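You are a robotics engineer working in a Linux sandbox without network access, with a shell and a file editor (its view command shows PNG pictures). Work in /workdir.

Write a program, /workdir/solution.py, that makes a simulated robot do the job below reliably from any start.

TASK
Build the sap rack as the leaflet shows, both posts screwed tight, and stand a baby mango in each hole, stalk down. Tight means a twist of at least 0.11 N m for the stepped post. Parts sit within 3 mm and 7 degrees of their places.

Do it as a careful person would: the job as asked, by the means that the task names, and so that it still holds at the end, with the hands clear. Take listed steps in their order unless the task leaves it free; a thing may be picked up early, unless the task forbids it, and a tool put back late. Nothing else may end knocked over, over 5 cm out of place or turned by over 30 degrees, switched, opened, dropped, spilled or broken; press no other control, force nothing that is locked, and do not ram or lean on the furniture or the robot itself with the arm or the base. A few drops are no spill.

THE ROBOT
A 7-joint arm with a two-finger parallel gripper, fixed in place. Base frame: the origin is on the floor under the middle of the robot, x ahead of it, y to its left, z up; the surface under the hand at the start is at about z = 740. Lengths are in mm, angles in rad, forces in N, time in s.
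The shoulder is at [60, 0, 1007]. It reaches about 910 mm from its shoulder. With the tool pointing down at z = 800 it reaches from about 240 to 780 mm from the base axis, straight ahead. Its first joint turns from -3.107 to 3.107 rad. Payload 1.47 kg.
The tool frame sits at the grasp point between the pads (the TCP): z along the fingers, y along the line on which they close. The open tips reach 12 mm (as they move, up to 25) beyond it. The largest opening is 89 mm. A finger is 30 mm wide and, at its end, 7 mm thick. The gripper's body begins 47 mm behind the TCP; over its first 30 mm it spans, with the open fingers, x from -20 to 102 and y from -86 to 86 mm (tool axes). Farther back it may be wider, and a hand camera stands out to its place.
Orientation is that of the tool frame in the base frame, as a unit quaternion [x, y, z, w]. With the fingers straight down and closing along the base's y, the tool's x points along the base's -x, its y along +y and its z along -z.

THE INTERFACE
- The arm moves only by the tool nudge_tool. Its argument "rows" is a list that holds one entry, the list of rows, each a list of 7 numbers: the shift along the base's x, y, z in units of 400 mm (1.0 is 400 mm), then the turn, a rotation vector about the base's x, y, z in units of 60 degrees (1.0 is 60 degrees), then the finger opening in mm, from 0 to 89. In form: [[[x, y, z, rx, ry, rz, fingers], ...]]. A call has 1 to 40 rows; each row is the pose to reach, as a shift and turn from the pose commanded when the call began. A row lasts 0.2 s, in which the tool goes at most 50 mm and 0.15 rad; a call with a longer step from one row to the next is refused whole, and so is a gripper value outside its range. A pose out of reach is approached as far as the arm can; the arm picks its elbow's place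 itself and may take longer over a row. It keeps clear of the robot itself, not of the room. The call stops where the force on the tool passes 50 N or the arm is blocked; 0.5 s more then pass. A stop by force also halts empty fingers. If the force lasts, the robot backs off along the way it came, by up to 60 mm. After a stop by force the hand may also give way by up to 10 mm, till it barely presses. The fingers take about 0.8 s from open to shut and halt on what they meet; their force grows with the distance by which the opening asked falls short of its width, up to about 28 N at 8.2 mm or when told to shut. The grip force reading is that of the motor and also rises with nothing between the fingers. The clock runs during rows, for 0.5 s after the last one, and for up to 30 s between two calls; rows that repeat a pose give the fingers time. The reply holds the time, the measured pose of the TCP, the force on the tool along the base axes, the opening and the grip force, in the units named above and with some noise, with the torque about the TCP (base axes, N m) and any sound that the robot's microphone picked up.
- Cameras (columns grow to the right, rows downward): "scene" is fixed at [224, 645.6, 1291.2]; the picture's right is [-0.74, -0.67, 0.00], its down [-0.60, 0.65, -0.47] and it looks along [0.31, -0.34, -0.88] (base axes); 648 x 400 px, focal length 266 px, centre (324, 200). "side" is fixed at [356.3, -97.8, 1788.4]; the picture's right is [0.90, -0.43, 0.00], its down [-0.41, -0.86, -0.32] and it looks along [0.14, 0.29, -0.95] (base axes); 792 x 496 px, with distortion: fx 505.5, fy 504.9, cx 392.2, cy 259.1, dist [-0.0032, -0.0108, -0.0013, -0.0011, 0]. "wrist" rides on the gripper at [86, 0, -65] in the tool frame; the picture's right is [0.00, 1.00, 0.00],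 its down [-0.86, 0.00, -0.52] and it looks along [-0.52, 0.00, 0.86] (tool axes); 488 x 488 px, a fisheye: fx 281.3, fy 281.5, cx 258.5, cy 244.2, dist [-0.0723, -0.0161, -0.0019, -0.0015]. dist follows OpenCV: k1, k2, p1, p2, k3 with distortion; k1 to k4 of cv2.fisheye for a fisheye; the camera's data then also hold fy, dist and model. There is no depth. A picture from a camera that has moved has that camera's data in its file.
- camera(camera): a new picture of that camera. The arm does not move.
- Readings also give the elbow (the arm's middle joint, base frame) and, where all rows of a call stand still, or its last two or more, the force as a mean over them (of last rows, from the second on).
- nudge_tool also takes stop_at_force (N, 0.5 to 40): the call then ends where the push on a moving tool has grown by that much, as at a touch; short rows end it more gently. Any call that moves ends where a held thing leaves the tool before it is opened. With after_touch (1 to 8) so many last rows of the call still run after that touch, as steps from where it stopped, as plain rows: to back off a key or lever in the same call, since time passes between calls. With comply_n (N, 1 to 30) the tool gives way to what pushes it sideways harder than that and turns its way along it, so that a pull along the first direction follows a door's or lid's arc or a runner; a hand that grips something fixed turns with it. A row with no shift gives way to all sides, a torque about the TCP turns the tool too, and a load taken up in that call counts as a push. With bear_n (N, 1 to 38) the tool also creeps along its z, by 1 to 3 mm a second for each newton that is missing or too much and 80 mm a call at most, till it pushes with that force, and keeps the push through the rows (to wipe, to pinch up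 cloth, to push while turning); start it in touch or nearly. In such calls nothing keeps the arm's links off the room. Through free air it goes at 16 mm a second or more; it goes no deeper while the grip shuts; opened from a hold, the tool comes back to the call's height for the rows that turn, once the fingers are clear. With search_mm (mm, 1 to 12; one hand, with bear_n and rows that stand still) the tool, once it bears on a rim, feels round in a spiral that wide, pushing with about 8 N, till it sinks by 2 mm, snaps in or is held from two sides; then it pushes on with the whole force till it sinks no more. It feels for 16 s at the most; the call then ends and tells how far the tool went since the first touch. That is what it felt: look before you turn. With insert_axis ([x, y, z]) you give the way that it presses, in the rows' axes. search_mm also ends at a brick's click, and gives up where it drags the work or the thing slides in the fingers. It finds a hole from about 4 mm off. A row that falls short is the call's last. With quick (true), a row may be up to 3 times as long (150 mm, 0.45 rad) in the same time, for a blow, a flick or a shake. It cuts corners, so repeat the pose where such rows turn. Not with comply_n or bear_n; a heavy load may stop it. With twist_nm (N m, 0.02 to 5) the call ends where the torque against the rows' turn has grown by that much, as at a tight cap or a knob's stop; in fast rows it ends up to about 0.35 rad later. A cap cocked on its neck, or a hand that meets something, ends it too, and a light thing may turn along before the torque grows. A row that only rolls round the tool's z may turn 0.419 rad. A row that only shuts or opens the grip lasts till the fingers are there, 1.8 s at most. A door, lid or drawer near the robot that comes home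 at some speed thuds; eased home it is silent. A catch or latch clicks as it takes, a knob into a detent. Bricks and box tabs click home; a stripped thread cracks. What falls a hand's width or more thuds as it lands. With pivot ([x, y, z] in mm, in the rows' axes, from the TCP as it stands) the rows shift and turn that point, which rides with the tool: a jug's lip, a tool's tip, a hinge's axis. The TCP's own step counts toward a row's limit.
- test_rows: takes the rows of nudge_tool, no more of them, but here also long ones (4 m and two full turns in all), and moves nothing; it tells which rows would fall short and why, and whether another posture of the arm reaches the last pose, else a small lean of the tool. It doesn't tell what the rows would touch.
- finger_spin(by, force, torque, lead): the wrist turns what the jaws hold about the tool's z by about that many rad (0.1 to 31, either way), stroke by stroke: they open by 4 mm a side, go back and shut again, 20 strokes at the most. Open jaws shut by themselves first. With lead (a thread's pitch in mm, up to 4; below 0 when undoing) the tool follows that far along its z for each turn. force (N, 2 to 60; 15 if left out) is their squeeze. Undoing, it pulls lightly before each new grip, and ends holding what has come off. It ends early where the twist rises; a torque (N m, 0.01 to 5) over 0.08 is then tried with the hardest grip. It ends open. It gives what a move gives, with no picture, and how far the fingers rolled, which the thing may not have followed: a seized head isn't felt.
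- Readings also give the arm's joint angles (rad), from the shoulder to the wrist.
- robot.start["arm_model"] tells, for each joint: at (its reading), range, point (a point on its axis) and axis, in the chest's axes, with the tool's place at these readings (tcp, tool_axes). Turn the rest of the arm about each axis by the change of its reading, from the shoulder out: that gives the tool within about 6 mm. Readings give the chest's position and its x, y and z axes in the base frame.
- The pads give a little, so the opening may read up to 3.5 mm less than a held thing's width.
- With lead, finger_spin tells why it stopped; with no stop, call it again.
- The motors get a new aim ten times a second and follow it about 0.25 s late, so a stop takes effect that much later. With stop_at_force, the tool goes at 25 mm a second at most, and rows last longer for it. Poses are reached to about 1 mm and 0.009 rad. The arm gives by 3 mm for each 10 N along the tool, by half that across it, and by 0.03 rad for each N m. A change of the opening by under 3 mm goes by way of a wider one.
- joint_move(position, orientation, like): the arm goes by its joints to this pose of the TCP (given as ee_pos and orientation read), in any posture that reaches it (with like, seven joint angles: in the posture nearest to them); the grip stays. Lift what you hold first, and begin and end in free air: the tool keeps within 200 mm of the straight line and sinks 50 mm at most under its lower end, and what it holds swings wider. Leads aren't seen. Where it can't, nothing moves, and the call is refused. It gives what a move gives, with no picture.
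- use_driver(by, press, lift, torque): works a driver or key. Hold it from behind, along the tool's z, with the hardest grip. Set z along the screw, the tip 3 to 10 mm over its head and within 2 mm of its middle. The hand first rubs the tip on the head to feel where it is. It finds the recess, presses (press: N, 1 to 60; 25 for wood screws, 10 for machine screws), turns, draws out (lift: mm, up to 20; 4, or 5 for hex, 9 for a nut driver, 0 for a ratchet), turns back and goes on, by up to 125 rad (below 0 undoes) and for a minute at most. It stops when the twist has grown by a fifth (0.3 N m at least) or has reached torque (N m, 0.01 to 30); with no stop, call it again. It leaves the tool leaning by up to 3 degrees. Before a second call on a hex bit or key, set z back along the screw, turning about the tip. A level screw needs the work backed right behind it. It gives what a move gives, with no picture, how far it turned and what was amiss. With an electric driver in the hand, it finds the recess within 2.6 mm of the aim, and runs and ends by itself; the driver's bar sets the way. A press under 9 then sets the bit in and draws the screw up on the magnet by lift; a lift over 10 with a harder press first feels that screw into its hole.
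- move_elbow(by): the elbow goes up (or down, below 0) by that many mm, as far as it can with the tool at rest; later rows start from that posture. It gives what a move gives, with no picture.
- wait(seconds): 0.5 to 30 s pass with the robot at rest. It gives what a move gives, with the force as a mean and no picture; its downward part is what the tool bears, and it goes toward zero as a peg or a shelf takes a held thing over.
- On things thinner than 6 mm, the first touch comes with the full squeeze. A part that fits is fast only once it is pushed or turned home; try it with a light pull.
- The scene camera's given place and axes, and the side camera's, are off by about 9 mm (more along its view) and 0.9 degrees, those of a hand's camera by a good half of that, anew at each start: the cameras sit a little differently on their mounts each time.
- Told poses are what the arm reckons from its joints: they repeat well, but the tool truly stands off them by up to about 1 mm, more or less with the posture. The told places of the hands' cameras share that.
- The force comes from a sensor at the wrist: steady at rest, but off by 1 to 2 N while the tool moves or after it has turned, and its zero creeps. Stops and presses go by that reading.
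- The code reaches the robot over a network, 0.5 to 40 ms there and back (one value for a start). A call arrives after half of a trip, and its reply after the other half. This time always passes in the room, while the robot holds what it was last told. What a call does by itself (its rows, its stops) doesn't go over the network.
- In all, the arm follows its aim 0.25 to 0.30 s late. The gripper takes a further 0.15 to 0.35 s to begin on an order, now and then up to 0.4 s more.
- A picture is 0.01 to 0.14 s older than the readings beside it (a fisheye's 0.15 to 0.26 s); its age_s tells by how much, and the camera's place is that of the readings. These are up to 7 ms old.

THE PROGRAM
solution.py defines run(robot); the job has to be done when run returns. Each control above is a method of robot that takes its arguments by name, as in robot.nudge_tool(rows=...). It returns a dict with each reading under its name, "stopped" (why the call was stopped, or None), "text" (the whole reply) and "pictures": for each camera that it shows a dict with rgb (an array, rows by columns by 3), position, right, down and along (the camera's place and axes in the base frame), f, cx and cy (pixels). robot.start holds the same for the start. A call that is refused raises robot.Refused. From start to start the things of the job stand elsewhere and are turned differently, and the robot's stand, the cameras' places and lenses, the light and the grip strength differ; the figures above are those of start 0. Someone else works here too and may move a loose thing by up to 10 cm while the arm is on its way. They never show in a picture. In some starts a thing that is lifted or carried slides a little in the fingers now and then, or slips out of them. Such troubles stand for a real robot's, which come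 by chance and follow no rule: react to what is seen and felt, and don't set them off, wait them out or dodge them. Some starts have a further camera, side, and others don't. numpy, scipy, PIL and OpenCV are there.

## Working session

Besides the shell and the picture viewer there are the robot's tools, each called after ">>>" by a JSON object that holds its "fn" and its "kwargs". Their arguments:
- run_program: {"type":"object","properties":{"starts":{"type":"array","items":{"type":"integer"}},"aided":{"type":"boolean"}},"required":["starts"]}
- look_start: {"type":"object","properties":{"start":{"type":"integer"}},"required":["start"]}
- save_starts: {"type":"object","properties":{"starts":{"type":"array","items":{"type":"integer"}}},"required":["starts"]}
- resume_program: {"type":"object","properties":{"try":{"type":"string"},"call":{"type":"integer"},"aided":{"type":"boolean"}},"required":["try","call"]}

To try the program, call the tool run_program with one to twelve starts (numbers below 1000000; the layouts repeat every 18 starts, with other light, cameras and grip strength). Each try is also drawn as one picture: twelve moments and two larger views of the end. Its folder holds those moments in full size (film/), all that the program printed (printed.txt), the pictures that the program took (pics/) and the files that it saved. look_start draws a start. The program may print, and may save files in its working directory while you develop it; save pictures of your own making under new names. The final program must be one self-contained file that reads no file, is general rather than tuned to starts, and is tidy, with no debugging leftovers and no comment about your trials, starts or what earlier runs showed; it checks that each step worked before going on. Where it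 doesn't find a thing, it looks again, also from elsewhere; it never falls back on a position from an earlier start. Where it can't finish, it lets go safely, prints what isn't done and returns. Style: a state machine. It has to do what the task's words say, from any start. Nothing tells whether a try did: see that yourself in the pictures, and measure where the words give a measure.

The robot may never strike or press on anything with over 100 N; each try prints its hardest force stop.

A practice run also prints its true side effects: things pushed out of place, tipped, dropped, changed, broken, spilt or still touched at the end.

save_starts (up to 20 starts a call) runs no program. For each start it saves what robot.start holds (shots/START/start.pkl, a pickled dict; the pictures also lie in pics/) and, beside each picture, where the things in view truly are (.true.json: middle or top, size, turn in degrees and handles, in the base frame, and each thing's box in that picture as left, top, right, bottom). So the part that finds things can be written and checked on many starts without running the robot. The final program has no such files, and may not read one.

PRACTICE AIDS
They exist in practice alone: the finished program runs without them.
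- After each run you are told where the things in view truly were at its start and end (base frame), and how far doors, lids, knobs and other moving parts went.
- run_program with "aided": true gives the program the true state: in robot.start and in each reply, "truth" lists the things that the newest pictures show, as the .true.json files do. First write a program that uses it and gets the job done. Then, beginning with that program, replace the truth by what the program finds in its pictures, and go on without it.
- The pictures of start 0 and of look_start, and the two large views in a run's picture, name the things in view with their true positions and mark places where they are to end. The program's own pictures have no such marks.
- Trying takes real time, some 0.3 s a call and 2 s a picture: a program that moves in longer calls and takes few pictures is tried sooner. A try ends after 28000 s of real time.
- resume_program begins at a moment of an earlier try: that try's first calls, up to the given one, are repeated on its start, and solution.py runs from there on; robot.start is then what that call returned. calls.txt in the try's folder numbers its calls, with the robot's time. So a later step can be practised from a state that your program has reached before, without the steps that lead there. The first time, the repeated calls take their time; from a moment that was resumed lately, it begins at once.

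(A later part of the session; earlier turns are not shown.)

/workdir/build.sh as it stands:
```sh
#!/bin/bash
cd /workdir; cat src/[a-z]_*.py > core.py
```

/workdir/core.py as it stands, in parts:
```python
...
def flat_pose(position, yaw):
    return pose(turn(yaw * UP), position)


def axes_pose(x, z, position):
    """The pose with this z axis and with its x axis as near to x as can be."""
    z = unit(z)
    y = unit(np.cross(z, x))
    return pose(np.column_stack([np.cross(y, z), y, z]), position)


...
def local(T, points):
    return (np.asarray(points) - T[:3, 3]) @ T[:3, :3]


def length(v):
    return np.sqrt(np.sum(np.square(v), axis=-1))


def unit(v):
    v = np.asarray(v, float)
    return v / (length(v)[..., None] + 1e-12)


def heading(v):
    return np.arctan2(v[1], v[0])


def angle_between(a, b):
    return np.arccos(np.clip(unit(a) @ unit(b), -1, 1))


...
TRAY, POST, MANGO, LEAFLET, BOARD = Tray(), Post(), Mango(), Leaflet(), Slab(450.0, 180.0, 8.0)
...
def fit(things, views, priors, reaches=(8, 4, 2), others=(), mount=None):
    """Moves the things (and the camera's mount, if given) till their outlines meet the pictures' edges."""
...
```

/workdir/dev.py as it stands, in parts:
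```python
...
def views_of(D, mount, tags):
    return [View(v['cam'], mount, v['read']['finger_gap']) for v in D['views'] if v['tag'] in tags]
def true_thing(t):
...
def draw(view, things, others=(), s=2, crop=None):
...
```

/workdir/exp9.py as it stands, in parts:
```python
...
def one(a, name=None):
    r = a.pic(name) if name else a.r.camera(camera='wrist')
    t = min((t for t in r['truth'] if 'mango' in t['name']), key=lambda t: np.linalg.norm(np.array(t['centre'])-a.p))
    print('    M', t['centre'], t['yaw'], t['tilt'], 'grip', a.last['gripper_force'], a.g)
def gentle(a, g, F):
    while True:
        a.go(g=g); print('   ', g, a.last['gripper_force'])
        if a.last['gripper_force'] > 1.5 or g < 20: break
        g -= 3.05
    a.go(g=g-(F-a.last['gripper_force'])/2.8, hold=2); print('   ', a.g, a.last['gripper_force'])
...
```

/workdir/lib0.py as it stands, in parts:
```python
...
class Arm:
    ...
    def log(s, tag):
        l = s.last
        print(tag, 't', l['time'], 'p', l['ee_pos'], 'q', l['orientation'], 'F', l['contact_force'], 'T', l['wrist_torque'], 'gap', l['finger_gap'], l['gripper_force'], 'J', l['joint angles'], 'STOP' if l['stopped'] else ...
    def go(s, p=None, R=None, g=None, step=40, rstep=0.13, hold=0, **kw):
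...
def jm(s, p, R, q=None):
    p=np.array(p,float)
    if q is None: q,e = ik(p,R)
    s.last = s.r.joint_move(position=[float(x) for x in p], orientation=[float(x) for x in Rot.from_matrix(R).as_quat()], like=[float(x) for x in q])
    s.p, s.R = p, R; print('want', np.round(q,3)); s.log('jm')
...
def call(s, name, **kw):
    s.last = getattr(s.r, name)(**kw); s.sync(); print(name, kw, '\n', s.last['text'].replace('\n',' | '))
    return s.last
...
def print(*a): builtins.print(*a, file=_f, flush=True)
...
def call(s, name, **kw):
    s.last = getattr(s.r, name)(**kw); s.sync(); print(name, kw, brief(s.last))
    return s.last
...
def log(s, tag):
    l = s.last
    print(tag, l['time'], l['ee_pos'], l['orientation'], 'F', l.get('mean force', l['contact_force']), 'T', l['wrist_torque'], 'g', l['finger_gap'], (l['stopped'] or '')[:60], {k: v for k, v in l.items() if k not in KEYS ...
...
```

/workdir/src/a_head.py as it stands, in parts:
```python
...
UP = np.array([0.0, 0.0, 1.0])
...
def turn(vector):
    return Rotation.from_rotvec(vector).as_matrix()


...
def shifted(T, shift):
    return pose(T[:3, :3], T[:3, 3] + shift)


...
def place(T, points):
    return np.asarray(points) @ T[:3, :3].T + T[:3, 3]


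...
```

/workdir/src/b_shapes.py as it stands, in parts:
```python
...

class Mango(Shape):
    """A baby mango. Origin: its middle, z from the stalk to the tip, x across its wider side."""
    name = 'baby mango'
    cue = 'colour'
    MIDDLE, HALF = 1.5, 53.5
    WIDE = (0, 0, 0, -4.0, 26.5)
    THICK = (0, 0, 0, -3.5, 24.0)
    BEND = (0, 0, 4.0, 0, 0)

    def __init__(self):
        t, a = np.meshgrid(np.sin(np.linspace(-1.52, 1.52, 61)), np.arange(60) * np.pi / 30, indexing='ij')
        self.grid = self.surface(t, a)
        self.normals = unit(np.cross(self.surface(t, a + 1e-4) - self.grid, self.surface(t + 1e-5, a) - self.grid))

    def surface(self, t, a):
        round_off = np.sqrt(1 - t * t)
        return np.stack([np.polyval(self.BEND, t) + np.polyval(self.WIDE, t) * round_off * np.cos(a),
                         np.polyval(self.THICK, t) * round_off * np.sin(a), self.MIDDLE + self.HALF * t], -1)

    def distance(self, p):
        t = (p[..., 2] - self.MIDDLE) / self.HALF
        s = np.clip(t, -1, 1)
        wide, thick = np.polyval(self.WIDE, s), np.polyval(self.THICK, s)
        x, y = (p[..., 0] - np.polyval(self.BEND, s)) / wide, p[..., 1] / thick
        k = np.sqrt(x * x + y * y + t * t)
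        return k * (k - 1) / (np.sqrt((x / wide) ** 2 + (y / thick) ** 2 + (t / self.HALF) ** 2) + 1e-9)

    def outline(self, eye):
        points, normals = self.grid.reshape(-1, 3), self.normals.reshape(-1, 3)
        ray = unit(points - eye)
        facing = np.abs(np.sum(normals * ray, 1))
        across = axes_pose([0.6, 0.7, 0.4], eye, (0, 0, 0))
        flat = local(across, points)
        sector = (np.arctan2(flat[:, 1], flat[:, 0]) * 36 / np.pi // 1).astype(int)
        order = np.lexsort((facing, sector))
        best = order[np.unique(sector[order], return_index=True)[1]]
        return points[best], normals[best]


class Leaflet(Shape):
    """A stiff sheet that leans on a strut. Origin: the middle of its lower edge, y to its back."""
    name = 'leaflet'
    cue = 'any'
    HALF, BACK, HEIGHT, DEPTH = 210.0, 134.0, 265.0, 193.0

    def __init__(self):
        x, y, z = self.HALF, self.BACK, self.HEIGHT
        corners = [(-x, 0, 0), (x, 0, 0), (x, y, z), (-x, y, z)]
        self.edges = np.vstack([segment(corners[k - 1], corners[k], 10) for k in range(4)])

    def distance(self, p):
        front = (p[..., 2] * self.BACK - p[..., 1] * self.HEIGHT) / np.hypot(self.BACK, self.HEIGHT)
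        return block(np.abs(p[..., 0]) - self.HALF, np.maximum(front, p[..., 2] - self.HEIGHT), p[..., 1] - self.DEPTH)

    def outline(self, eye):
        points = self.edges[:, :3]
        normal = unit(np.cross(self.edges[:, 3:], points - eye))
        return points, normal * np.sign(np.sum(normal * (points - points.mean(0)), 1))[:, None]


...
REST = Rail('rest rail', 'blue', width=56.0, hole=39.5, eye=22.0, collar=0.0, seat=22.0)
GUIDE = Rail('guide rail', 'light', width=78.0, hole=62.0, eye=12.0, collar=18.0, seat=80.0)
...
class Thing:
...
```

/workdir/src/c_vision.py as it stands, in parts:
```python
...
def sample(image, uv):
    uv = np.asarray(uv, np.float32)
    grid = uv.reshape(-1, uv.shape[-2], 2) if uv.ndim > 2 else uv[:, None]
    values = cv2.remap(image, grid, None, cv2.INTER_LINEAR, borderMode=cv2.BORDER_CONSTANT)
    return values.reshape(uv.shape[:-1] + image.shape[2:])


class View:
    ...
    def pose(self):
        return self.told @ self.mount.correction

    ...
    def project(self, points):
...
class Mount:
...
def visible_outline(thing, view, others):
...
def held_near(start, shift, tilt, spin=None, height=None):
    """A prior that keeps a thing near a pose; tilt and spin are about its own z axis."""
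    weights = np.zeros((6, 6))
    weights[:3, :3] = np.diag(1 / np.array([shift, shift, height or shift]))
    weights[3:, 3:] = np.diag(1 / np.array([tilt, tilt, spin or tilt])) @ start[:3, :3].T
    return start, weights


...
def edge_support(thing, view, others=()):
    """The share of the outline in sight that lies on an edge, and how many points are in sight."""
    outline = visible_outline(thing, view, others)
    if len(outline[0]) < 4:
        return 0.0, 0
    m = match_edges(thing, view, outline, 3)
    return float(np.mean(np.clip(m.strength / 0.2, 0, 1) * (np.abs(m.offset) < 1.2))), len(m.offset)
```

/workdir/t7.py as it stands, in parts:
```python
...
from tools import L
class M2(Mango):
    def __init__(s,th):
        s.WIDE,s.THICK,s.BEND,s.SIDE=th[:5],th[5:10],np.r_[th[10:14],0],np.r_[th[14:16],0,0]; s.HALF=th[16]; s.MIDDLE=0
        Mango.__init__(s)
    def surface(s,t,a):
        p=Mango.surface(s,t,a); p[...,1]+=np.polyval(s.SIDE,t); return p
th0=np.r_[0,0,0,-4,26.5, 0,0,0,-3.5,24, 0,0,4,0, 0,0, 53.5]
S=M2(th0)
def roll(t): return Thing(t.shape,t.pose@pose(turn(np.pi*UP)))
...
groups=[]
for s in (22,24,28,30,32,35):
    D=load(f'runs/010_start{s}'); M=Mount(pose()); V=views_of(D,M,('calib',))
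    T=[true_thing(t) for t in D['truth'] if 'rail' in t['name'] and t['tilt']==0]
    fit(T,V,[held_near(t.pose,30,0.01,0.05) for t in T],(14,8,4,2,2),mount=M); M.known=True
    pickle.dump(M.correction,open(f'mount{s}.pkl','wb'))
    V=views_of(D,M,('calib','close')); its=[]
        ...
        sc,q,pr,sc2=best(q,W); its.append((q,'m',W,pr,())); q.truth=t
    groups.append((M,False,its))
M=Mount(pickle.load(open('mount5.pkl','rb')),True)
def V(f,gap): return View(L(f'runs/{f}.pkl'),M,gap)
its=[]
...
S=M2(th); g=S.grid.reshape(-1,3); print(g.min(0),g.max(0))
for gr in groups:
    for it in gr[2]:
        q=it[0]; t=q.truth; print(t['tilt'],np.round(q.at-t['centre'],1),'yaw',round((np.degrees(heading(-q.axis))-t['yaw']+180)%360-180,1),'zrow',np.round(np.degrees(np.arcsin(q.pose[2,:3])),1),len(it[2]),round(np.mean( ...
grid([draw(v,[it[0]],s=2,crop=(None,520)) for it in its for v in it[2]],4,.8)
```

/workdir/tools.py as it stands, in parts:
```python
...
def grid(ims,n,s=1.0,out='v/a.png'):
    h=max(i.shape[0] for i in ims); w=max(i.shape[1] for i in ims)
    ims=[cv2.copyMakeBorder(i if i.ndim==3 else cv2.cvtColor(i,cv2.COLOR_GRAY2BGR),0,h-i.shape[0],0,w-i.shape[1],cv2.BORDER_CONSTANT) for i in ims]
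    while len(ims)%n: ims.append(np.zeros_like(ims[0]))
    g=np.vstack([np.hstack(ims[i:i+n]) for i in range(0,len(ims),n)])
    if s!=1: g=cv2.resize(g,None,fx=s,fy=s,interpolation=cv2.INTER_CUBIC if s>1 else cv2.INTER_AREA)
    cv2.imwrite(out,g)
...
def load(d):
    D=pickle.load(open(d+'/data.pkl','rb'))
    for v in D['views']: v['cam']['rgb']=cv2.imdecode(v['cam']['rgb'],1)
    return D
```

View /workdir/v/a.png

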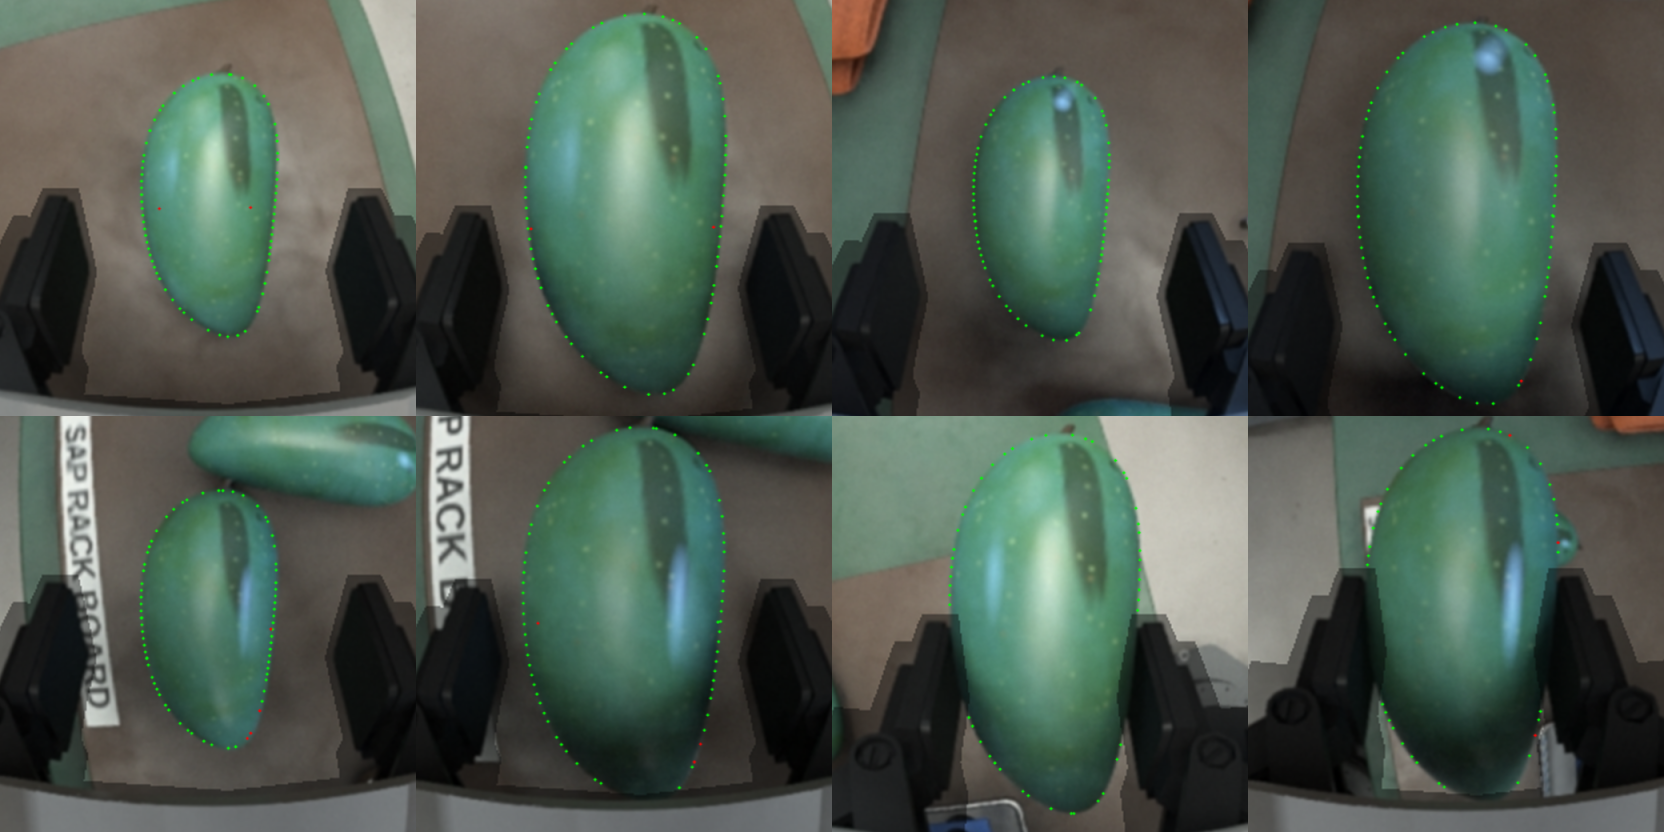

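```bash
cd /workdir && python3 - <<'E'
s=open('src/b_shapes.py').read()
a=s.index('class Mango'); b=s.index('class Leaflet')
s=s[:a]+'''class Mango(Shape):
    """A baby mango. Origin: its middle, z from the stalk to the tip, x to where both ends bend."""
    name = 'baby mango'
    cue = 'colour'
    HALF, FLATNESS = 54.6, 49 / 54
    WIDE = (-3.1, -1.85, 6.3, -4.7, 26.6)
    BEND = (1.9, 2.6, 5.4, -0.4, -0.7)

    def __init__(self):
        t, a = np.meshgrid(np.sin(np.linspace(-1.54, 1.54, 51)), np.arange(60) * np.pi / 30, indexing='ij')
        self.grid = self.surface(t, a)
        self.normals = unit(np.cross(self.surface(t, a + 1e-4) - self.grid, self.surface(t + 1e-6, a) - self.grid))

    def surface(self, t, a):
        radius = np.polyval(self.WIDE, t) * np.sqrt(1 - t * t)
        return np.stack([np.polyval(self.BEND, t) + radius * np.cos(a), self.FLATNESS * radius * np.sin(a), self.HALF * t], -1)

    def distance(self, p):
        t = p[..., 2] / self.HALF
        wide = np.polyval(self.WIDE, np.clip(t, -1, 1))
        x, y = (p[..., 0] - np.polyval(self.BEND, np.clip(t, -1, 1))) / wide, p[..., 1] / (self.FLATNESS * wide)
        k = np.sqrt(x * x + y * y + t * t) + 1e-6
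        return k * (k - 1) / (np.sqrt((x / wide) ** 2 + (y / (self.FLATNESS * wide)) ** 2 + (t / self.HALF) ** 2) + 1e-9)

    def outline(self, eye):
        points, normals = self.grid.reshape(-1, 3), self.normals.reshape(-1, 3)
        seen = local(axes_pose([0.6, 0.7, 0.4], -eye, eye), points)
        hull = cv2.convexHull((1000 * seen[:, :2] / seen[:, 2:]).astype(np.float32), returnPoints=False)[:, 0]
        return points[hull], normals[hull]


'''+s[b:]
open('src/b_shapes.py','w').write(s)
s=open('t7.py').read()
a=s.index('class M2'); b=s.index('S=M2(th0)')
s=s[:a]+'''class M2(Mango):
    def __init__(s,th):
        s.WIDE,s.BEND=th[:5],th[5:10]; s.HALF=th[10]; s.FLATNESS=th[11]/54
        Mango.__init__(s)
th0=np.r_[Mango.WIDE,Mango.BEND,54.6,49]
'''+s[b:]
s=s.replace("groups.append((M,False,its))\nth=","""G=Thing(GUIDE,flat_pose([452,88,832],np.radians(-92))); R=Thing(REST,flat_pose([450,88,774],np.radians(-92)))
for c,y,tl,fs in (([453,89,821],-133,84,[('011_start5/m2a',58),('012_start5/t00',62),('012_start5/t01',62)]),([452,-66,825],163,79,[('012_start5/t16',60)]),([456,88,821],-156,81,[('012_start5/t16',60),('012_start5/t10',60),('012_start5/t11',60)])):
    t=dict(centre=c,yaw=y,tilt=tl); W=[V(f,g) for f,g in fs]; y,tl=np.radians([y,tl]); z=np.array([-np.cos(y)*np.cos(tl),-np.sin(y)*np.cos(tl),np.sin(tl)])
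    cs=[]
    for r in np.arange(8)*np.pi/4:
        q=Thing(S,axes_pose([np.cos(r),np.sin(r),0],z,c)); pr=held_near(q.pose,1,.02,1); fit([q],W,[pr],(6,3,2),others=[G,R]); cs.append((np.mean([edge_support(q,v,[G,R])[0] for v in W]),r,q,pr))
    print([round(c[0],2) for c in cs]); _,r,q,pr=max(cs,key=lambda c:c[0]); q.truth=t; its.append((q,'m',W,pr,[G,R])); print(q.pose[:3,0])
groups.append((M,False,its))
th=""").replace("[5]*17","[5]*8+[.3,.01,5,.3]").replace("for it in its for v in it[2]],4,.8)","for it in its[5:] for v in it[2]],4,.7)").replace("draw(v,[it[0]],s=2","draw(v,[it[0]],it[4],s=2").replace("for gr in groups:","for gr in groups[-2:]:")
open('t7.py','w').write(s)
E
./build.sh; python3 t7.py| sed 's/np.float64//g'
```

```text
1.0 0.19437418528671924
1.0 0.24950748244365611
0.9257812364958227 0.20512913258476112
0.9582555294036865 0.23435595631599426
0.9105256795883179 0.37153688073158264
[(0.39), (0.76), (0.79), (0.8), (0.32), (0.25), (0.33), (0.31)]
[-0.11  0.99 -0.12]
[(0.67), (0.8), (0.82), (0.75), (0.43), (0.64), (0.63), (0.68)]
[-0.1   0.99  0.07]
[(0.85), (0.86), (0.88), (0.87), (0.3), (0.54), (0.46), (0.48)]
[-0.05  1.   -0.05]
6 10611 med 0.21 [-1.96 -2.21  5.71 -4.45 26.59  2.2   2.7   5.52 -0.54 -0.7  54.61 48.16]
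4 10619 med 0.201 [-1.99 -2.18  5.77 -4.41 26.6   2.23  2.7   5.5  -0.42 -0.7  54.62 48.2 ]
3 10631 med 0.195 [-1.99 -2.13  5.79 -4.39 26.6   2.23  2.71  5.49 -0.38 -0.7  54.62 48.27]
2 10626 med 0.187 [-1.99 -2.1   5.81 -4.36 26.61  2.2   2.73  5.51 -0.35 -0.7  54.64 48.42]
2 10619 med 0.186 [-2.   -2.09  5.81 -4.36 26.62  2.2   2.74  5.52 -0.35 -0.7  54.64 48.41]
sd [0.39 0.21 0.26 0.1  0.04 0.22 0.11 0.19 0.26 0.01 0.03 0.23]
[-27.62 -24.39 -54.61] [27.12 24.39 54.61]
4 [ 0.2  2.3 -2.1] yaw -0.2 zrow [-6.6 82.6  3.4] 2 0.96
6 [ 0.4  0.9 -0.8] yaw -0.4 zrow [ 2.5 82.  -7.6] 4 1.0
6 [ 0.2  0.1 -0.2] yaw -0.1 zrow [-7.2 79.7 -7.4] 2 1.0
6 [ 1.7  1.1 -1.3] yaw -0.2 zrow [-5.  82.5 -5.5] 2 1.0
6 [-0.5 -0.1 -0.2] yaw -0.3 zrow [-1.2 83.6 -6.2] 2 1.0
6 [ 1.7 -0.6  0.4] yaw -1.1 zrow [-3.2 86.5 -1.5] 2 1.0
6 [ 0.1  0.3 -0.5] yaw -0.4 zrow [ 0.5 86.8 -3.1] 2 0.93
6 [ 0.4 -1.8 -3.5] yaw -0.5 zrow [25.4 64.5 -2.7] 1 0.97
6 [ 0.2  1.8 -4.4] yaw -1.2 zrow [25.2 64.6 -3.2] 1 0.91
84 [ 0.8  0.1 -1. ] yaw -0.2 zrow [-7.1  6.6 80.3] 3 0.66
79 [ 1.2  0.4 -0.5] yaw 3.1 zrow [ 3.7 10.9 78.5] 1 0.66
81 [ 1.4 -0.7 -2. ] yaw -5.2 zrow [-2.8  9.2 80.4] 3 0.65
```

View /workdir/v/a.png

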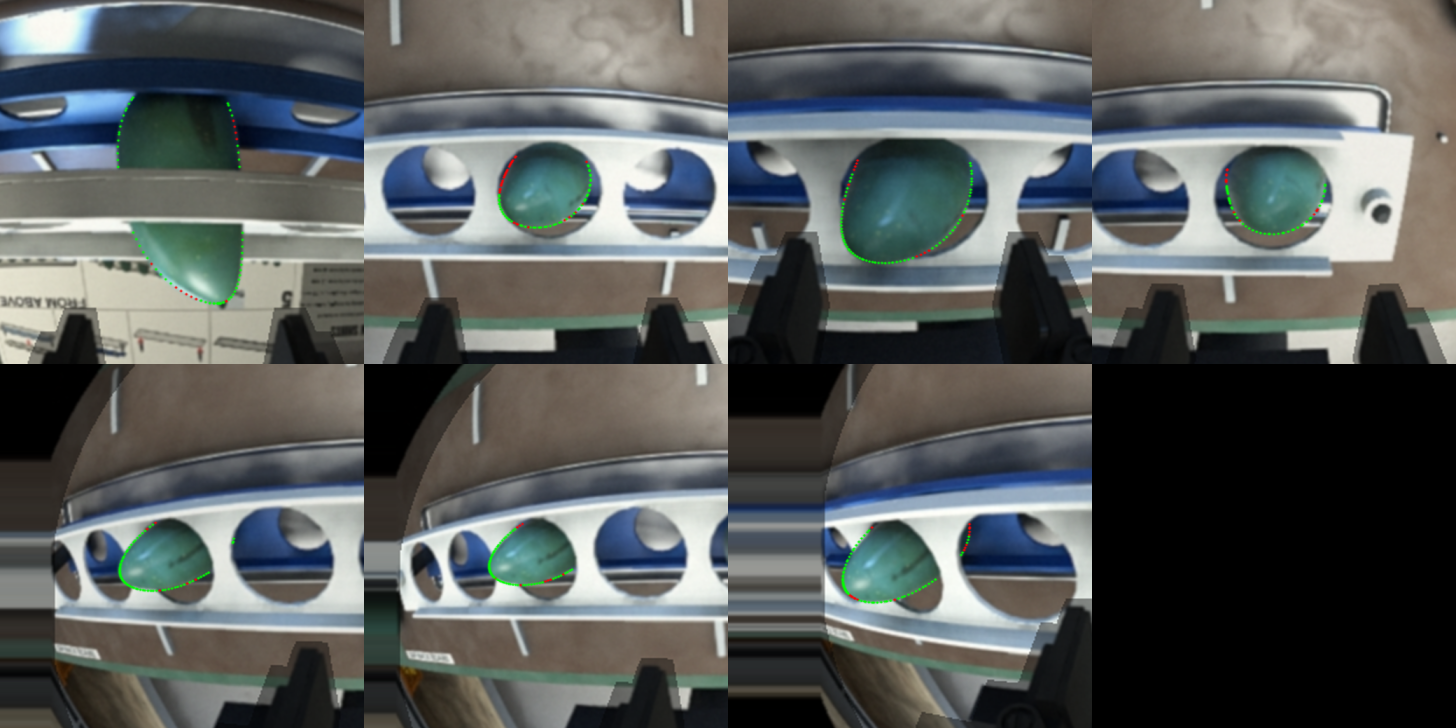

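```bash
cd /workdir && sed -i 's/    WIDE = (-3.1.*/    WIDE = (-2.0, -2.1, 5.8, -4.35, 26.6)/; s/    BEND = (1.9.*/    BEND = (2.2, 2.75, 5.5, -0.35, -0.45)/; s#54.6, 49 / 54#54.6, 0.9#' src/b_shapes.py && ./build.sh && python3 - <<'E'
s=open('exp9.py').read()
s=s[:s.index('def run')].replace("a.last['gripper_force'], a.g)","a.last['gripper_force'], a.g); return t").replace("a.go(g=g); print('   ', g, a.last['gripper_force'])","a.go(g=g, hold=2)").replace("/2.8","/1.9")+'''def goT(a,T,**k): return a.go(T[:3,3],T[:3,:3],**k)
def run(robot):
    a = Arm(robot); a.g = 89
    for i,(c, yaw, hole, lean) in enumerate([([368,-253,771.], -102, 90-152, 2.5), ([458,477,771.], 5, 90-76, 0), ([348,413,771.], 82, 90, 2.5)]):
        yaw = np.radians(yaw); z = -unit([np.cos(yaw), np.sin(yaw), 0.1])
        Mg = axes_pose(np.cross(UP,z), z, c)
        a.go(a.p*[1,1,0]+[0,0,1020])
        phi = np.radians(50)
        tz = np.array([0,-np.sin(phi),-np.cos(phi)]); tx = np.array([0,np.cos(phi),-np.sin(phi)])
        G = axes_pose(tx, tz, np.array([0,0,-4.])-10*tz-3*tx+[0,0,10])
        G = axes_pose(tx, tz, np.array([0,0,-3.])-13*tz-7*tx)
        T = Mg@G
        a.jm(T[:3,3]+[0,0,230], T[:3,:3])
        goT(a, shifted(T,[0,0,60]), hold=2, g=75); goT(a, T, hold=2, step=20)
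        gentle(a, 55, 10); one(a)
        goT(a, shifted(T,[0,0,230]), step=20, hold=3); one(a)
        R = turn([0,0,np.pi/2])@turn([0,np.radians(lean),0]); S = pose(R, np.array([460,hole,778])-R@[3.3,0,-43]); P = S@G
        low = min(place(P,[x,0,21.5])[2] for x in (-15,15)); P = shifted(P,[0,0,839.5-low]); print('fall', 839.5-low, S[:3,3])
        a.jm(P[:3,3]+[0,0,130], P[:3,:3]); one(a)
        goT(a, shifted(P,[0,0,70]), hold=2)
        goT(a, P, step=8, hold=3); one(a, f'm{i}8')
        a.go(g=a.last['finger_gap']+7, hold=4); one(a, f'm{i}9')
        a.go(a.p-60*a.R[:,2], step=15, hold=2); one(a)
        a.call('wait', seconds=10); one(a)
'''
open('exp11.py','w').write(s)
E
cat src/a_head.py lib0.py exp11.py > solution.py
cat > lg.sh <<'E'
#!/bin/bash
cat /workdir/runs/$1/log.txt | sed -E 's/\[-?[01]\.[0-9]+, -?[01]\.[0-9]+, -?[01]\.[0-9]+, -?[01]\.[0-9]+\] //; s/T \[[^]]*\]//' | grep -v -E '^want|^wait' | cut -c1-120
E
chmod +x lg.sh
```

```text
(no output)
```

>>> {"fn": "resume_program", "kwargs": {"try": "006_start5", "call": 87, "aided": true}}

```text
start 5: the program ran to its end; ended at 380 s after 65 calls; force stops 0; side effects: none; picture: runs/013_start5/film.png
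truly, at the start (base frame, mm): rest rail middle [345.0, 90.0, 765.0], turned -90.0 degrees; guide rail middle [590.0, 90.0, 765.0], turned -90.0 degrees; baby mango middle [666.0, 469.0, 765.0], turned -34.0 degrees; baby mango middle [457.0, 477.0, 771.0], turned 5.0 degrees; baby mango middle [348.0, 413.0, 771.0], turned 82.0 degrees; baby mango middle [568.0, -248.0, 771.0], turned 95.0 degrees; baby mango middle [368.0, -253.0, 771.0], turned -102.0 degrees; stepped post middle [442.0, 398.0, 799.0], turned 67.0 degrees; stepped post middle [733.0, -217.0, 791.0], turned -16.0 degrees; drip tray middle [460.0, 90.0, 756.0], turned -90.0 degrees; sap rack board middle [460.0, 90.0, 749.0], turned -90.0 degrees; sap rack leaflet middle [771.0, 40.0, 873.0], turned -85.0 degrees
truly, at the end (base frame, mm): rest rail middle [460.0, 90.0, 783.0], turned -90.0 degrees; guide rail middle [459.0, 90.0, 841.0], turned -90.0 degrees; baby mango middle [666.0, 469.0, 765.0], turned -35.0 degrees; baby mango middle [460.0, 12.0, 821.0], turned -91.0 degrees; baby mango middle [460.0, 89.0, 821.0], turned -90.0 degrees; baby mango middle [568.0, -248.0, 771.0], turned 95.0 degrees; baby mango middle [460.0, -62.0, 821.0], turned -88.0 degrees; stepped post middle [460.0, 298.0, 803.0], turned 70.0 degrees; stepped post middle [460.0, -118.0, 803.0], turned -13.0 degrees; drip tray middle [460.0, 90.0, 756.0], turned -90.0 degrees; sap rack board middle [460.0, 90.0, 749.0], turned -90.0 degrees; sap rack leaflet middle [797.0, 29.0, 873.0], turned -84.0 degrees
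```

```bash
cd /workdir && ./lg.sh 013_start5 | grep -B1 -E '  M|fall' | grep -v '^--'
```

```text
    46.847368421052636 10.6
    M [368.0, -253.0, 771.0] -102.0 6 grip 10.6 46.847368421052636
go 274.1 [370.3, -241.7, 1005.0] F [0.17, -0.2, -1.53]  g 50.1  
    M [368.0, -253.0, 1001.0] -102.0 6 grip 10.9 46.847368421052636
fall 32.97514432244236 [460.         -63.42122547 821.10301751]
jm 277.1 [454.0, -62.4, 994.3] F [0.1, 0.6, -1.4]  g 50.1  
    M [459.0, -63.0, 983.0] -100.0 90 grip 10.8 46.847368421052636
go 281.4 [455.0, -63.1, 864.9] F [0.22, 0.24, -1.55]  g 50.1  
    M [460.0, -63.0, 854.0] -100.0 90 grip 10.8 46.847368421052636
go 283.2 [455.0, -63.1, 864.9] F [0.24, 0.32, -0.11]  g 56.8  
    M [460.0, -62.0, 821.0] -84.0 91 grip 0.0 57.1
go 285.9 [408.1, -61.3, 903.0] F [-0.14, 0.2, 0.36]  g 56.8  
    M [460.0, -63.0, 821.0] -83.0 91 grip 0.0 57.1
    M [460.0, -63.0, 821.0] -83.0 91 grip 0.1 57.1
    47.89736842105263 8.2
    M [458.0, 476.0, 771.0] 5.0 6 grip 8.2 47.89736842105263
go 313.1 [446.5, 476.0, 1005.2] F [-0.02, 0.04, -1.41]  g 50.4  
    M [457.0, 477.0, 1001.0] 5.0 6 grip 7.7 47.89736842105263
fall 33.09205022725064 [460.   10.7 821. ]
jm 319.2 [454.2, 10.5, 994.9] F [-0.1, -0.1, -1.5]  g 50.4  
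    M [460.0, 10.0, 984.0] 160.0 89 grip 8.0 47.89736842105263
go 324.9 [454.5, 10.5, 864.8] F [0.19, -0.09, -1.59]  g 50.4  
    M [460.0, 11.0, 854.0] 154.0 90 grip 7.7 47.89736842105263
go 326.7 [454.5, 10.5, 864.8] F [0.05, -0.17, -0.36]  g 57.2  
    M [460.0, 12.0, 821.0] -91.0 90 grip 0.0 57.4
go 328.5 [430.7, 10.7, 884.8] F [0.3, -0.1, 0.0]  g 57.2  {'out of reach, approached as far as the arm can': "row 3 (row
    M [460.0, 12.0, 821.0] -91.0 90 grip 0.1 57.4
    M [460.0, 12.0, 821.0] -91.0 90 grip 0.0 57.4
    47.794736842105266 7.5
    M [348.0, 413.0, 771.0] 81.0 6 grip 7.5 47.794736842105266
go 357.5 [346.3, 401.4, 1005.4] F [-0.22, 0.16, -1.53]  g 50.8  
    M [348.0, 412.0, 1000.0] 81.0 6 grip 7.5 47.794736842105266
fall 32.97514432244236 [460.          88.57877453 821.10301751]
jm 361.0 [454.5, 89.0, 995.0] F [0.3, -0.1, -1.7]  g 50.8  
    M [460.0, 89.0, 985.0] -103.0 90 grip 7.0 47.794736842105266
go 365.5 [454.8, 89.4, 864.7] F [0.12, -0.13, -1.73]  g 50.8  
    M [461.0, 89.0, 854.0] -97.0 90 grip 7.5 47.794736842105266
go 367.5 [454.8, 89.4, 864.7] F [0.0, -0.12, -0.37]  g 57.6  
    M [460.0, 89.0, 821.0] -90.0 90 grip 0.1 57.8
go 369.3 [408.9, 90.8, 902.7] F [-0.16, 0.02, -0.05]  g 57.6  
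    M [460.0, 89.0, 821.0] -90.0 90 grip 0.0 57.8
    M [460.0, 89.0, 821.0] -90.0 90 grip 0.0 57.8
```

```bash
cd /workdir
cat > src/d_find.py <<'E'


# ---------------------------------------------------------------- finding things

class Chart:
    """A square patch seen from above at any height, merged from several pictures."""

    def __init__(self, views, centre, half, step):
        ticks = np.arange(-half, half + 1, step)
        self.views, self.step, self.levels = views, step, {}
        self.xy = np.stack(np.meshgrid(ticks + centre[0], ticks + centre[1]), -1)

    def blur(self, image, mm):
        return cv2.GaussianBlur(image, (0, 0), mm / self.step)

    def level(self, z, cue):
        """Three layers: the edges' doubled direction (two of them), and where the cue stands out."""
        if (z, cue) not in self.levels:
            points = np.dstack([self.xy, np.full(self.xy.shape[:2], z)])
            total, weights = 0, 1e-3
            for view in self.views:
                uv = view.project(points)
                seen = cv2.erode((sample(view.open, uv) > 0.99).astype(np.float32), np.ones((5, 5)))
                colours = self.blur(sample(view.cue('colour'), uv), 2)
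                dx, dy = (cv2.Sobel(colours, -1, *d) / (8 * self.step) for d in ((1, 0), (0, 1)))
                xx, yy, xy = ((a * b).sum(-1) for a, b in ((dx, dx), (dy, dy), (dx, dy)))
                edges = np.dstack([xx - yy, 2 * xy]) / (xx + yy + 0.012 ** 2)[..., None]
                value = sample(view.cue(cue), uv)
                contrast = np.tanh((value - self.blur(value * seen, 35) / (self.blur(seen, 35) + 1e-6)) / 0.4)
                sight = view.pose[:3, 3] - points
                weight = seen * np.maximum(sight[..., 2], 0) ** 2 * 300 ** 2 / length(sight) ** 4
                total, weights = total + np.dstack([edges, contrast]) * weight[..., None], weights + weight
            self.levels[z, cue] = (total / weights[..., None]).astype(np.float32)
        return self.levels[z, cue]


@dataclass
class Stance:
    """A way in which a shape rests on a level surface, and how to spot it there."""
    shape: Shape
    rest: np.ndarray
    levels: tuple
    turns: np.ndarray
    size: float
    cue: str
    cue_share: float

    def templates(self, step):
        """For each level, a picture of the shape's edge directions and of its inside less its surround."""
        count = int((self.size + 25) / step)
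        ticks = np.arange(-count, count + 1) * step
        xy = np.stack(np.meshgrid(ticks, ticks), -1)
        points, normals = self.shape.outline(local(self.rest, [1, 1, 1500]))
        points, normals = place(self.rest, points), unit((normals @ self.rest[:3, :3].T)[:, :2])
        for z in self.levels:
            near = np.abs(points[:, 2] - z) < 16
            edges = np.zeros(xy.shape, np.float32)
            for p, n in zip(np.round(points[near, :2] / step).astype(int) + count, normals[near]):
                edges[p[1], p[0]] += np.array([n[0] ** 2 - n[1] ** 2, 2 * n[0] * n[1]]) / near.sum()
            depth = self.shape.distance(local(self.rest, np.dstack([xy, np.full(xy.shape[:2], z)])))
            inside, around = depth < 0, (depth > 3) & (depth < 18)
            region = inside / max(inside.sum(), 1) - around / max(around.sum(), 1)
            yield z, np.dstack([cv2.GaussianBlur(edges, (0, 0), 0.8) * (1 - self.cue_share), region * self.cue_share]).astype(np.float32)

    def candidates(self, chart, floor, allowed, count):
        """The poses on the chart that suit this stance best."""
        best, best_yaw = np.full(chart.xy.shape[:2], -9.0), np.zeros(chart.xy.shape[:2])
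        layers = [(cv2.split(chart.level(floor + z, self.cue)), template) for z, template in self.templates(chart.step)]
        for yaw in self.turns:
            score = 0
            for maps, template in layers:
                middle = (len(template) - 1) / 2
                a, b, region = cv2.split(cv2.warpAffine(template, cv2.getRotationMatrix2D((middle, middle), -np.degrees(yaw), 1), template.shape[:2]))
                c, s = np.cos(2 * yaw), np.sin(2 * yaw)
                for image, kernel in zip(maps, (c * a - s * b, s * a + c * b, region)):
                    score = score + cv2.filter2D(image, -1, kernel, borderType=cv2.BORDER_CONSTANT) / len(layers)
            best_yaw[score > best] = yaw
            best = np.maximum(best, score)
        best[~allowed] = -9
        found = []
        while len(found) < count and best.max() > 0.08:
            peak = np.unravel_index(np.argmax(best), best.shape)
            found.append((best[peak], Thing(self.shape, flat_pose([*chart.xy[peak], floor], best_yaw[peak]) @ self.rest)))
            best[length(chart.xy - chart.xy[peak]) < 35] = -9
        return found


def turns(degrees, step):
    return np.radians(np.arange(0, degrees, step))


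def lying(slope, height):
    """The pose of a long thing on its side, z along x and sloping down by `slope`, y up."""
    return axes_pose([0, 1, 0], [np.cos(slope), 0, -np.sin(slope)], (0, 0, height))


STANCES = {
    REST: [Stance(REST, pose(position=(0, 0, 6)), (8,), turns(180, 2), 228, 'blue', 0.7)],
    GUIDE: [Stance(GUIDE, pose(position=(0, 0, 6)), (8,), turns(180, 2), 228, 'light', 0.6)],
    TRAY: [Stance(TRAY, pose(), (3,), turns(180, 2), 242, 'light', 0.4)],
    LEAFLET: [Stance(LEAFLET, pose(), (0, 265), turns(360, 3), 250, 'light', 0.0)],
    MANGO: [Stance(MANGO, lying(0.105, 23.5), (24,), turns(360, 12), 56, 'green', 0.25)],
    POST: [Stance(POST, pose(), (12, 45, 70), turns(1, 1), 16, 'dark', 1.0),
           Stance(POST, lying(0.095, 16) @ pose(position=(0, 0, -40)) @ pose(position=(0, 0, 0)), (13,), turns(360, 12), 64, 'dark', 0.7)],
}
E
./build.sh; cat > t8.py <<'E'
from dev import *
for s in (22,24,28,30,32,35):
    D=load(f'runs/010_start{s}'); M=Mount(pose()); V=views_of(D,M,('sweep',))
    TT=[true_thing(t) for t in D['truth']]; TT=[t for t in TT if t]
    def rep(shape,ch,floor,allowed,n):
        for st in STANCES[shape]:
            t0=time.time(); c=st.candidates(ch,floor,allowed,n); out=[]
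            for sc,t in c:
                cen=lambda t: place(t.pose,[0,0,45]) if shape is POST else t.at
                q=min([q for q in TT if q.shape is shape],key=lambda q:length(cen(q)-cen(t)),default=None)
                if q is None: out.append(f'{sc:.2f}?'); continue
                k=2 if shape in (POST,MANGO) else 0
                d=length((cen(q)-cen(t))[:2]); out.append(f'{sc:.2f}'+(f'({d:.0f},{np.degrees(angle_between(q.pose[:3,k],t.pose[:3,k])):.0f})' if d<40 else 'x'))
            print(s,shape.name,' '.join(out),f'{time.time()-t0:.1f}s')
    ch=Chart(V,(350,100),800,5); ok=length(ch.xy-[60,0])<950
    for sh in (REST,GUIDE,TRAY): rep(sh,ch,748,ok,3)
    M=Mount(pickle.load(open(f'mount{s}.pkl','rb')),True); V=views_of(D,M,('sweep','calib'))
    tr=[t for t in TT if t.shape is TRAY][0]
    ch=Chart(V,tr.at,650,5); ok=length(ch.xy-[60,0])<950
    rep(LEAFLET,ch,740,ok,3)
    ch=Chart(V,tr.at,650,3); ok=(length(ch.xy-[60,0])<950)
    l=local(tr.pose,np.dstack([ch.xy,0*ok])); ok&=(l[...,1]>-230)
    rep(MANGO,ch,745,ok,8); rep(POST,ch,745,ok,4)
E
python3 t8.py
```

```text
22 rest rail 1.14(6,1) 0.83x 0.82x 1.8s
22 guide rail 0.79(7,180) 0.54x 0.53x 1.8s
22 drip tray 0.82(7,180) 0.57(30,180) 0.57x 1.8s
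22 leaflet 0.54x 0.52x 0.52x 4.6s
22 baby mango 0.74(1,2) 0.71(1,2) 0.70(4,5) 0.69(4,6) 0.66(3,1) 0.48x 0.44x 0.43x 1.7s
22 stepped post 0.76(2,0) 0.40x 0.40x 0.39(34,0) 2.2s
22 stepped post 0.79(22,95) 0.63x 0.62x 0.61x 1.7s
24 rest rail 0.86(4,179) 0.62x 0.59x 1.9s
24 guide rail 0.86(7,179) 0.61x 0.60x 1.8s
24 drip tray 0.73(7,179) 0.53x 0.50(32,179) 1.7s
24 leaflet 0.49x 0.48x 0.48x 3.8s
24 baby mango 0.67(4,3) 0.65(3,7) 0.64(3,2) 0.59x 0.53(1,6) 0.51x 0.49(4,1) 0.46x 1.6s
24 stepped post 0.73(1,0) 0.68(1,0) 0.58x 0.42x 2.2s
24 stepped post 0.74x 0.70x 0.70x 0.64x 1.7s
28 rest rail 0.85(4,1) 0.63x 0.62x 1.7s
28 guide rail 0.89(6,179) 0.64x 0.58x 2.1s
28 drip tray 0.70(6,179) 0.47(39,179) 0.47(33,179) 1.6s
28 leaflet 0.55x 0.53x 0.53x 4.2s
28 baby mango 0.73(1,3) 0.68(3,2) 0.64(3,7) 0.51(6,6) 0.49x 0.48x 0.47x 0.47(4,11) 2.2s
28 stepped post 0.76(2,0) 0.53(2,0) 0.42x 0.42x 2.5s
28 stepped post 0.74x 0.71x 0.69x 0.68x 1.9s
30 rest rail 0.72(3,179) 0.56x 0.52x 2.0s
30 guide rail 0.75(10,179) 0.51x 0.50x 2.0s
30 drip tray 0.69(6,179) 0.51(39,179) 0.50(32,179) 1.8s
30 leaflet 0.51x 0.49x 0.48x 4.4s
30 baby mango 0.71(1,3) 0.69(4,1) 0.65(2,2) 0.65(2,7) 0.53(4,3) 0.47x 0.47x 0.44x 1.7s
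30 stepped post 0.88(0,0) 0.71(1,0) 0.58x 0.42x 3.5s
30 stepped post 0.73x 0.72x 0.68x 0.65x 2.0s
32 rest rail 1.03(4,0) 0.79x 0.74x 2.1s
32 guide rail 0.92(5,179) 0.62x 0.60x 2.6s
32 drip tray 0.76(2,179) 0.53(36,179) 0.53(35,179) 2.2s
32 leaflet 0.56x 0.52x 0.52x 4.8s
32 baby mango 0.72(2,1) 0.70(2,2) 0.70(6,3) 0.67(2,4) 0.66(2,7) 0.62x 0.52x 0.43x 2.0s
32 stepped post 0.70(0,0) 0.46x 0.43x 0.42x 3.6s
32 stepped post 0.58(10,38) 0.56x 0.54x 0.52x 2.3s
35 rest rail 1.12(0,180) 0.82x 0.80x 2.1s
35 guide rail 1.04(5,180) 0.72x 0.71x 2.4s
35 drip tray 0.85(5,180) 0.60(35,180) 0.59(35,180) 1.9s
35 leaflet 0.58x 0.57x 0.56x 4.8s
35 baby mango 0.70(2,2) 0.67(4,6) 0.67(4,5) 0.55(0,6) 0.50(5,5) 0.49x 0.48x 0.48x 2.9s
35 stepped post 0.81(2,0) 0.62(1,0) 0.43x 0.42x 3.7s
35 stepped post 0.76x 0.71x 0.70x 0.67x 1.8s
```

```bash
cd /workdir && cat > t9.py <<'E'
from dev import *
ims=[]
for s in (22,24,28,30,32,35):
    D=load(f'runs/010_start{s}'); M=Mount(pickle.load(open(f'mount{s}.pkl','rb')),True); V=views_of(D,M,('sweep','calib','close'))
    L=[true_thing(t) for t in D['truth'] if 'leaflet' in t['name']]
    tr=[true_thing(t) for t in D['truth'] if 'tray' in t['name']][0]
    print(s,[(t['name'][:14],local(tr.pose,t['centre']).round(),t['size'],t['yaw']-np.degrees(heading(tr.pose[:3,0]))) for t in D['truth'] if not any(k in t['name'] for k in ('mango','post','rail','tray','board'))])
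    if not L: continue
    n=[len(visible_outline(L[0],v,())[0]) for v in V]; print(n)
    ims.append(draw(V[int(np.argmax(n))],L,s=1))
grid(ims,3)
E
python3 t9.py | sed 's/np.float64//g; s/array//g'
```

```text
22 [('sap rack leafl', ([  0., 317., 125.]), [420.0, 193.0, 265.0], (-5.000000000000014)), ('folded orange ', ([-617.,  234.,   21.]), [286.0, 372.0, 20.0], (0.9999999999999858)), ('folded orange ', ([-623.,  228.,    2.]), [286.0, 372.0, 20.0], (-1.0000000000000142))]
[0, 3, 59, 83, 67, 34, 67, 0, 68, 35, 11, 32, 50, 50, 36, 20, 20]
24 [('sap rack leafl', ([  7., 320., 125.]), [420.0, 193.0, 265.0], (6.000000000000007)), ('folded orange ', ([-617.,  233.,   21.]), [286.0, 372.0, 20.0], (1.000000000000007)), ('folded orange ', ([-623.,  227.,    2.]), [286.0, 372.0, 20.0], (-0.9999999999999929))]
[17, 63, 62, 29, 0, 39, 69, 0, 70, 31, 0, 21, 20, 46, 65, 28, 20]
28 [('sap rack leafl', ([-83., 316., 125.]), [420.0, 193.0, 265.0], (-1.999999999999993)), ('folded orange ', ([-617.,  233.,   21.]), [286.0, 372.0, 20.0], (1.000000000000007)), ('folded orange ', ([-623.,  227.,    2.]), [286.0, 372.0, 20.0], (-0.9999999999999929))]
[50, 79, 68, 36, 0, 40, 71, 0, 65, 34, 23, 29, 59, 61, 51, 32, 22]
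30 [('sap rack leafl', ([-87., 323., 125.]), [420.0, 193.0, 265.0], (-5.999999999999993))]
[30, 65, 58, 10, 0, 47, 69, 0, 61, 31, 11, 25, 38, 53, 55, 42, 15]
32 [('sap rack leafl', ([ 10., 335., 125.]), [420.0, 193.0, 265.0], (1.000000000000007)), ('folded orange ', ([-618.,  233.,   21.]), [286.0, 372.0, 20.0], (1.000000000000007)), ('folded orange ', ([-624.,  228.,    2.]), [286.0, 372.0, 20.0], (-0.9999999999999929))]
[0, 50, 66, 67, 18, 38, 69, 0, 70, 34, 0, 18, 18, 42, 59, 29, 19]
35 [('sap rack leafl', ([-92., 303., 125.]), [420.0, 193.0, 265.0], (-3.000000000000014)), ('folded orange ', ([-617.,  234.,   21.]), [286.0, 372.0, 20.0], (0.9999999999999858)), ('folded orange ', ([-623.,  228.,    2.]), [286.0, 372.0, 20.0], (-1.0000000000000142))]
[57, 75, 71, 26, 0, 41, 72, 0, 63, 32, 22, 23, 52, 59, 50, 31, 27]
```

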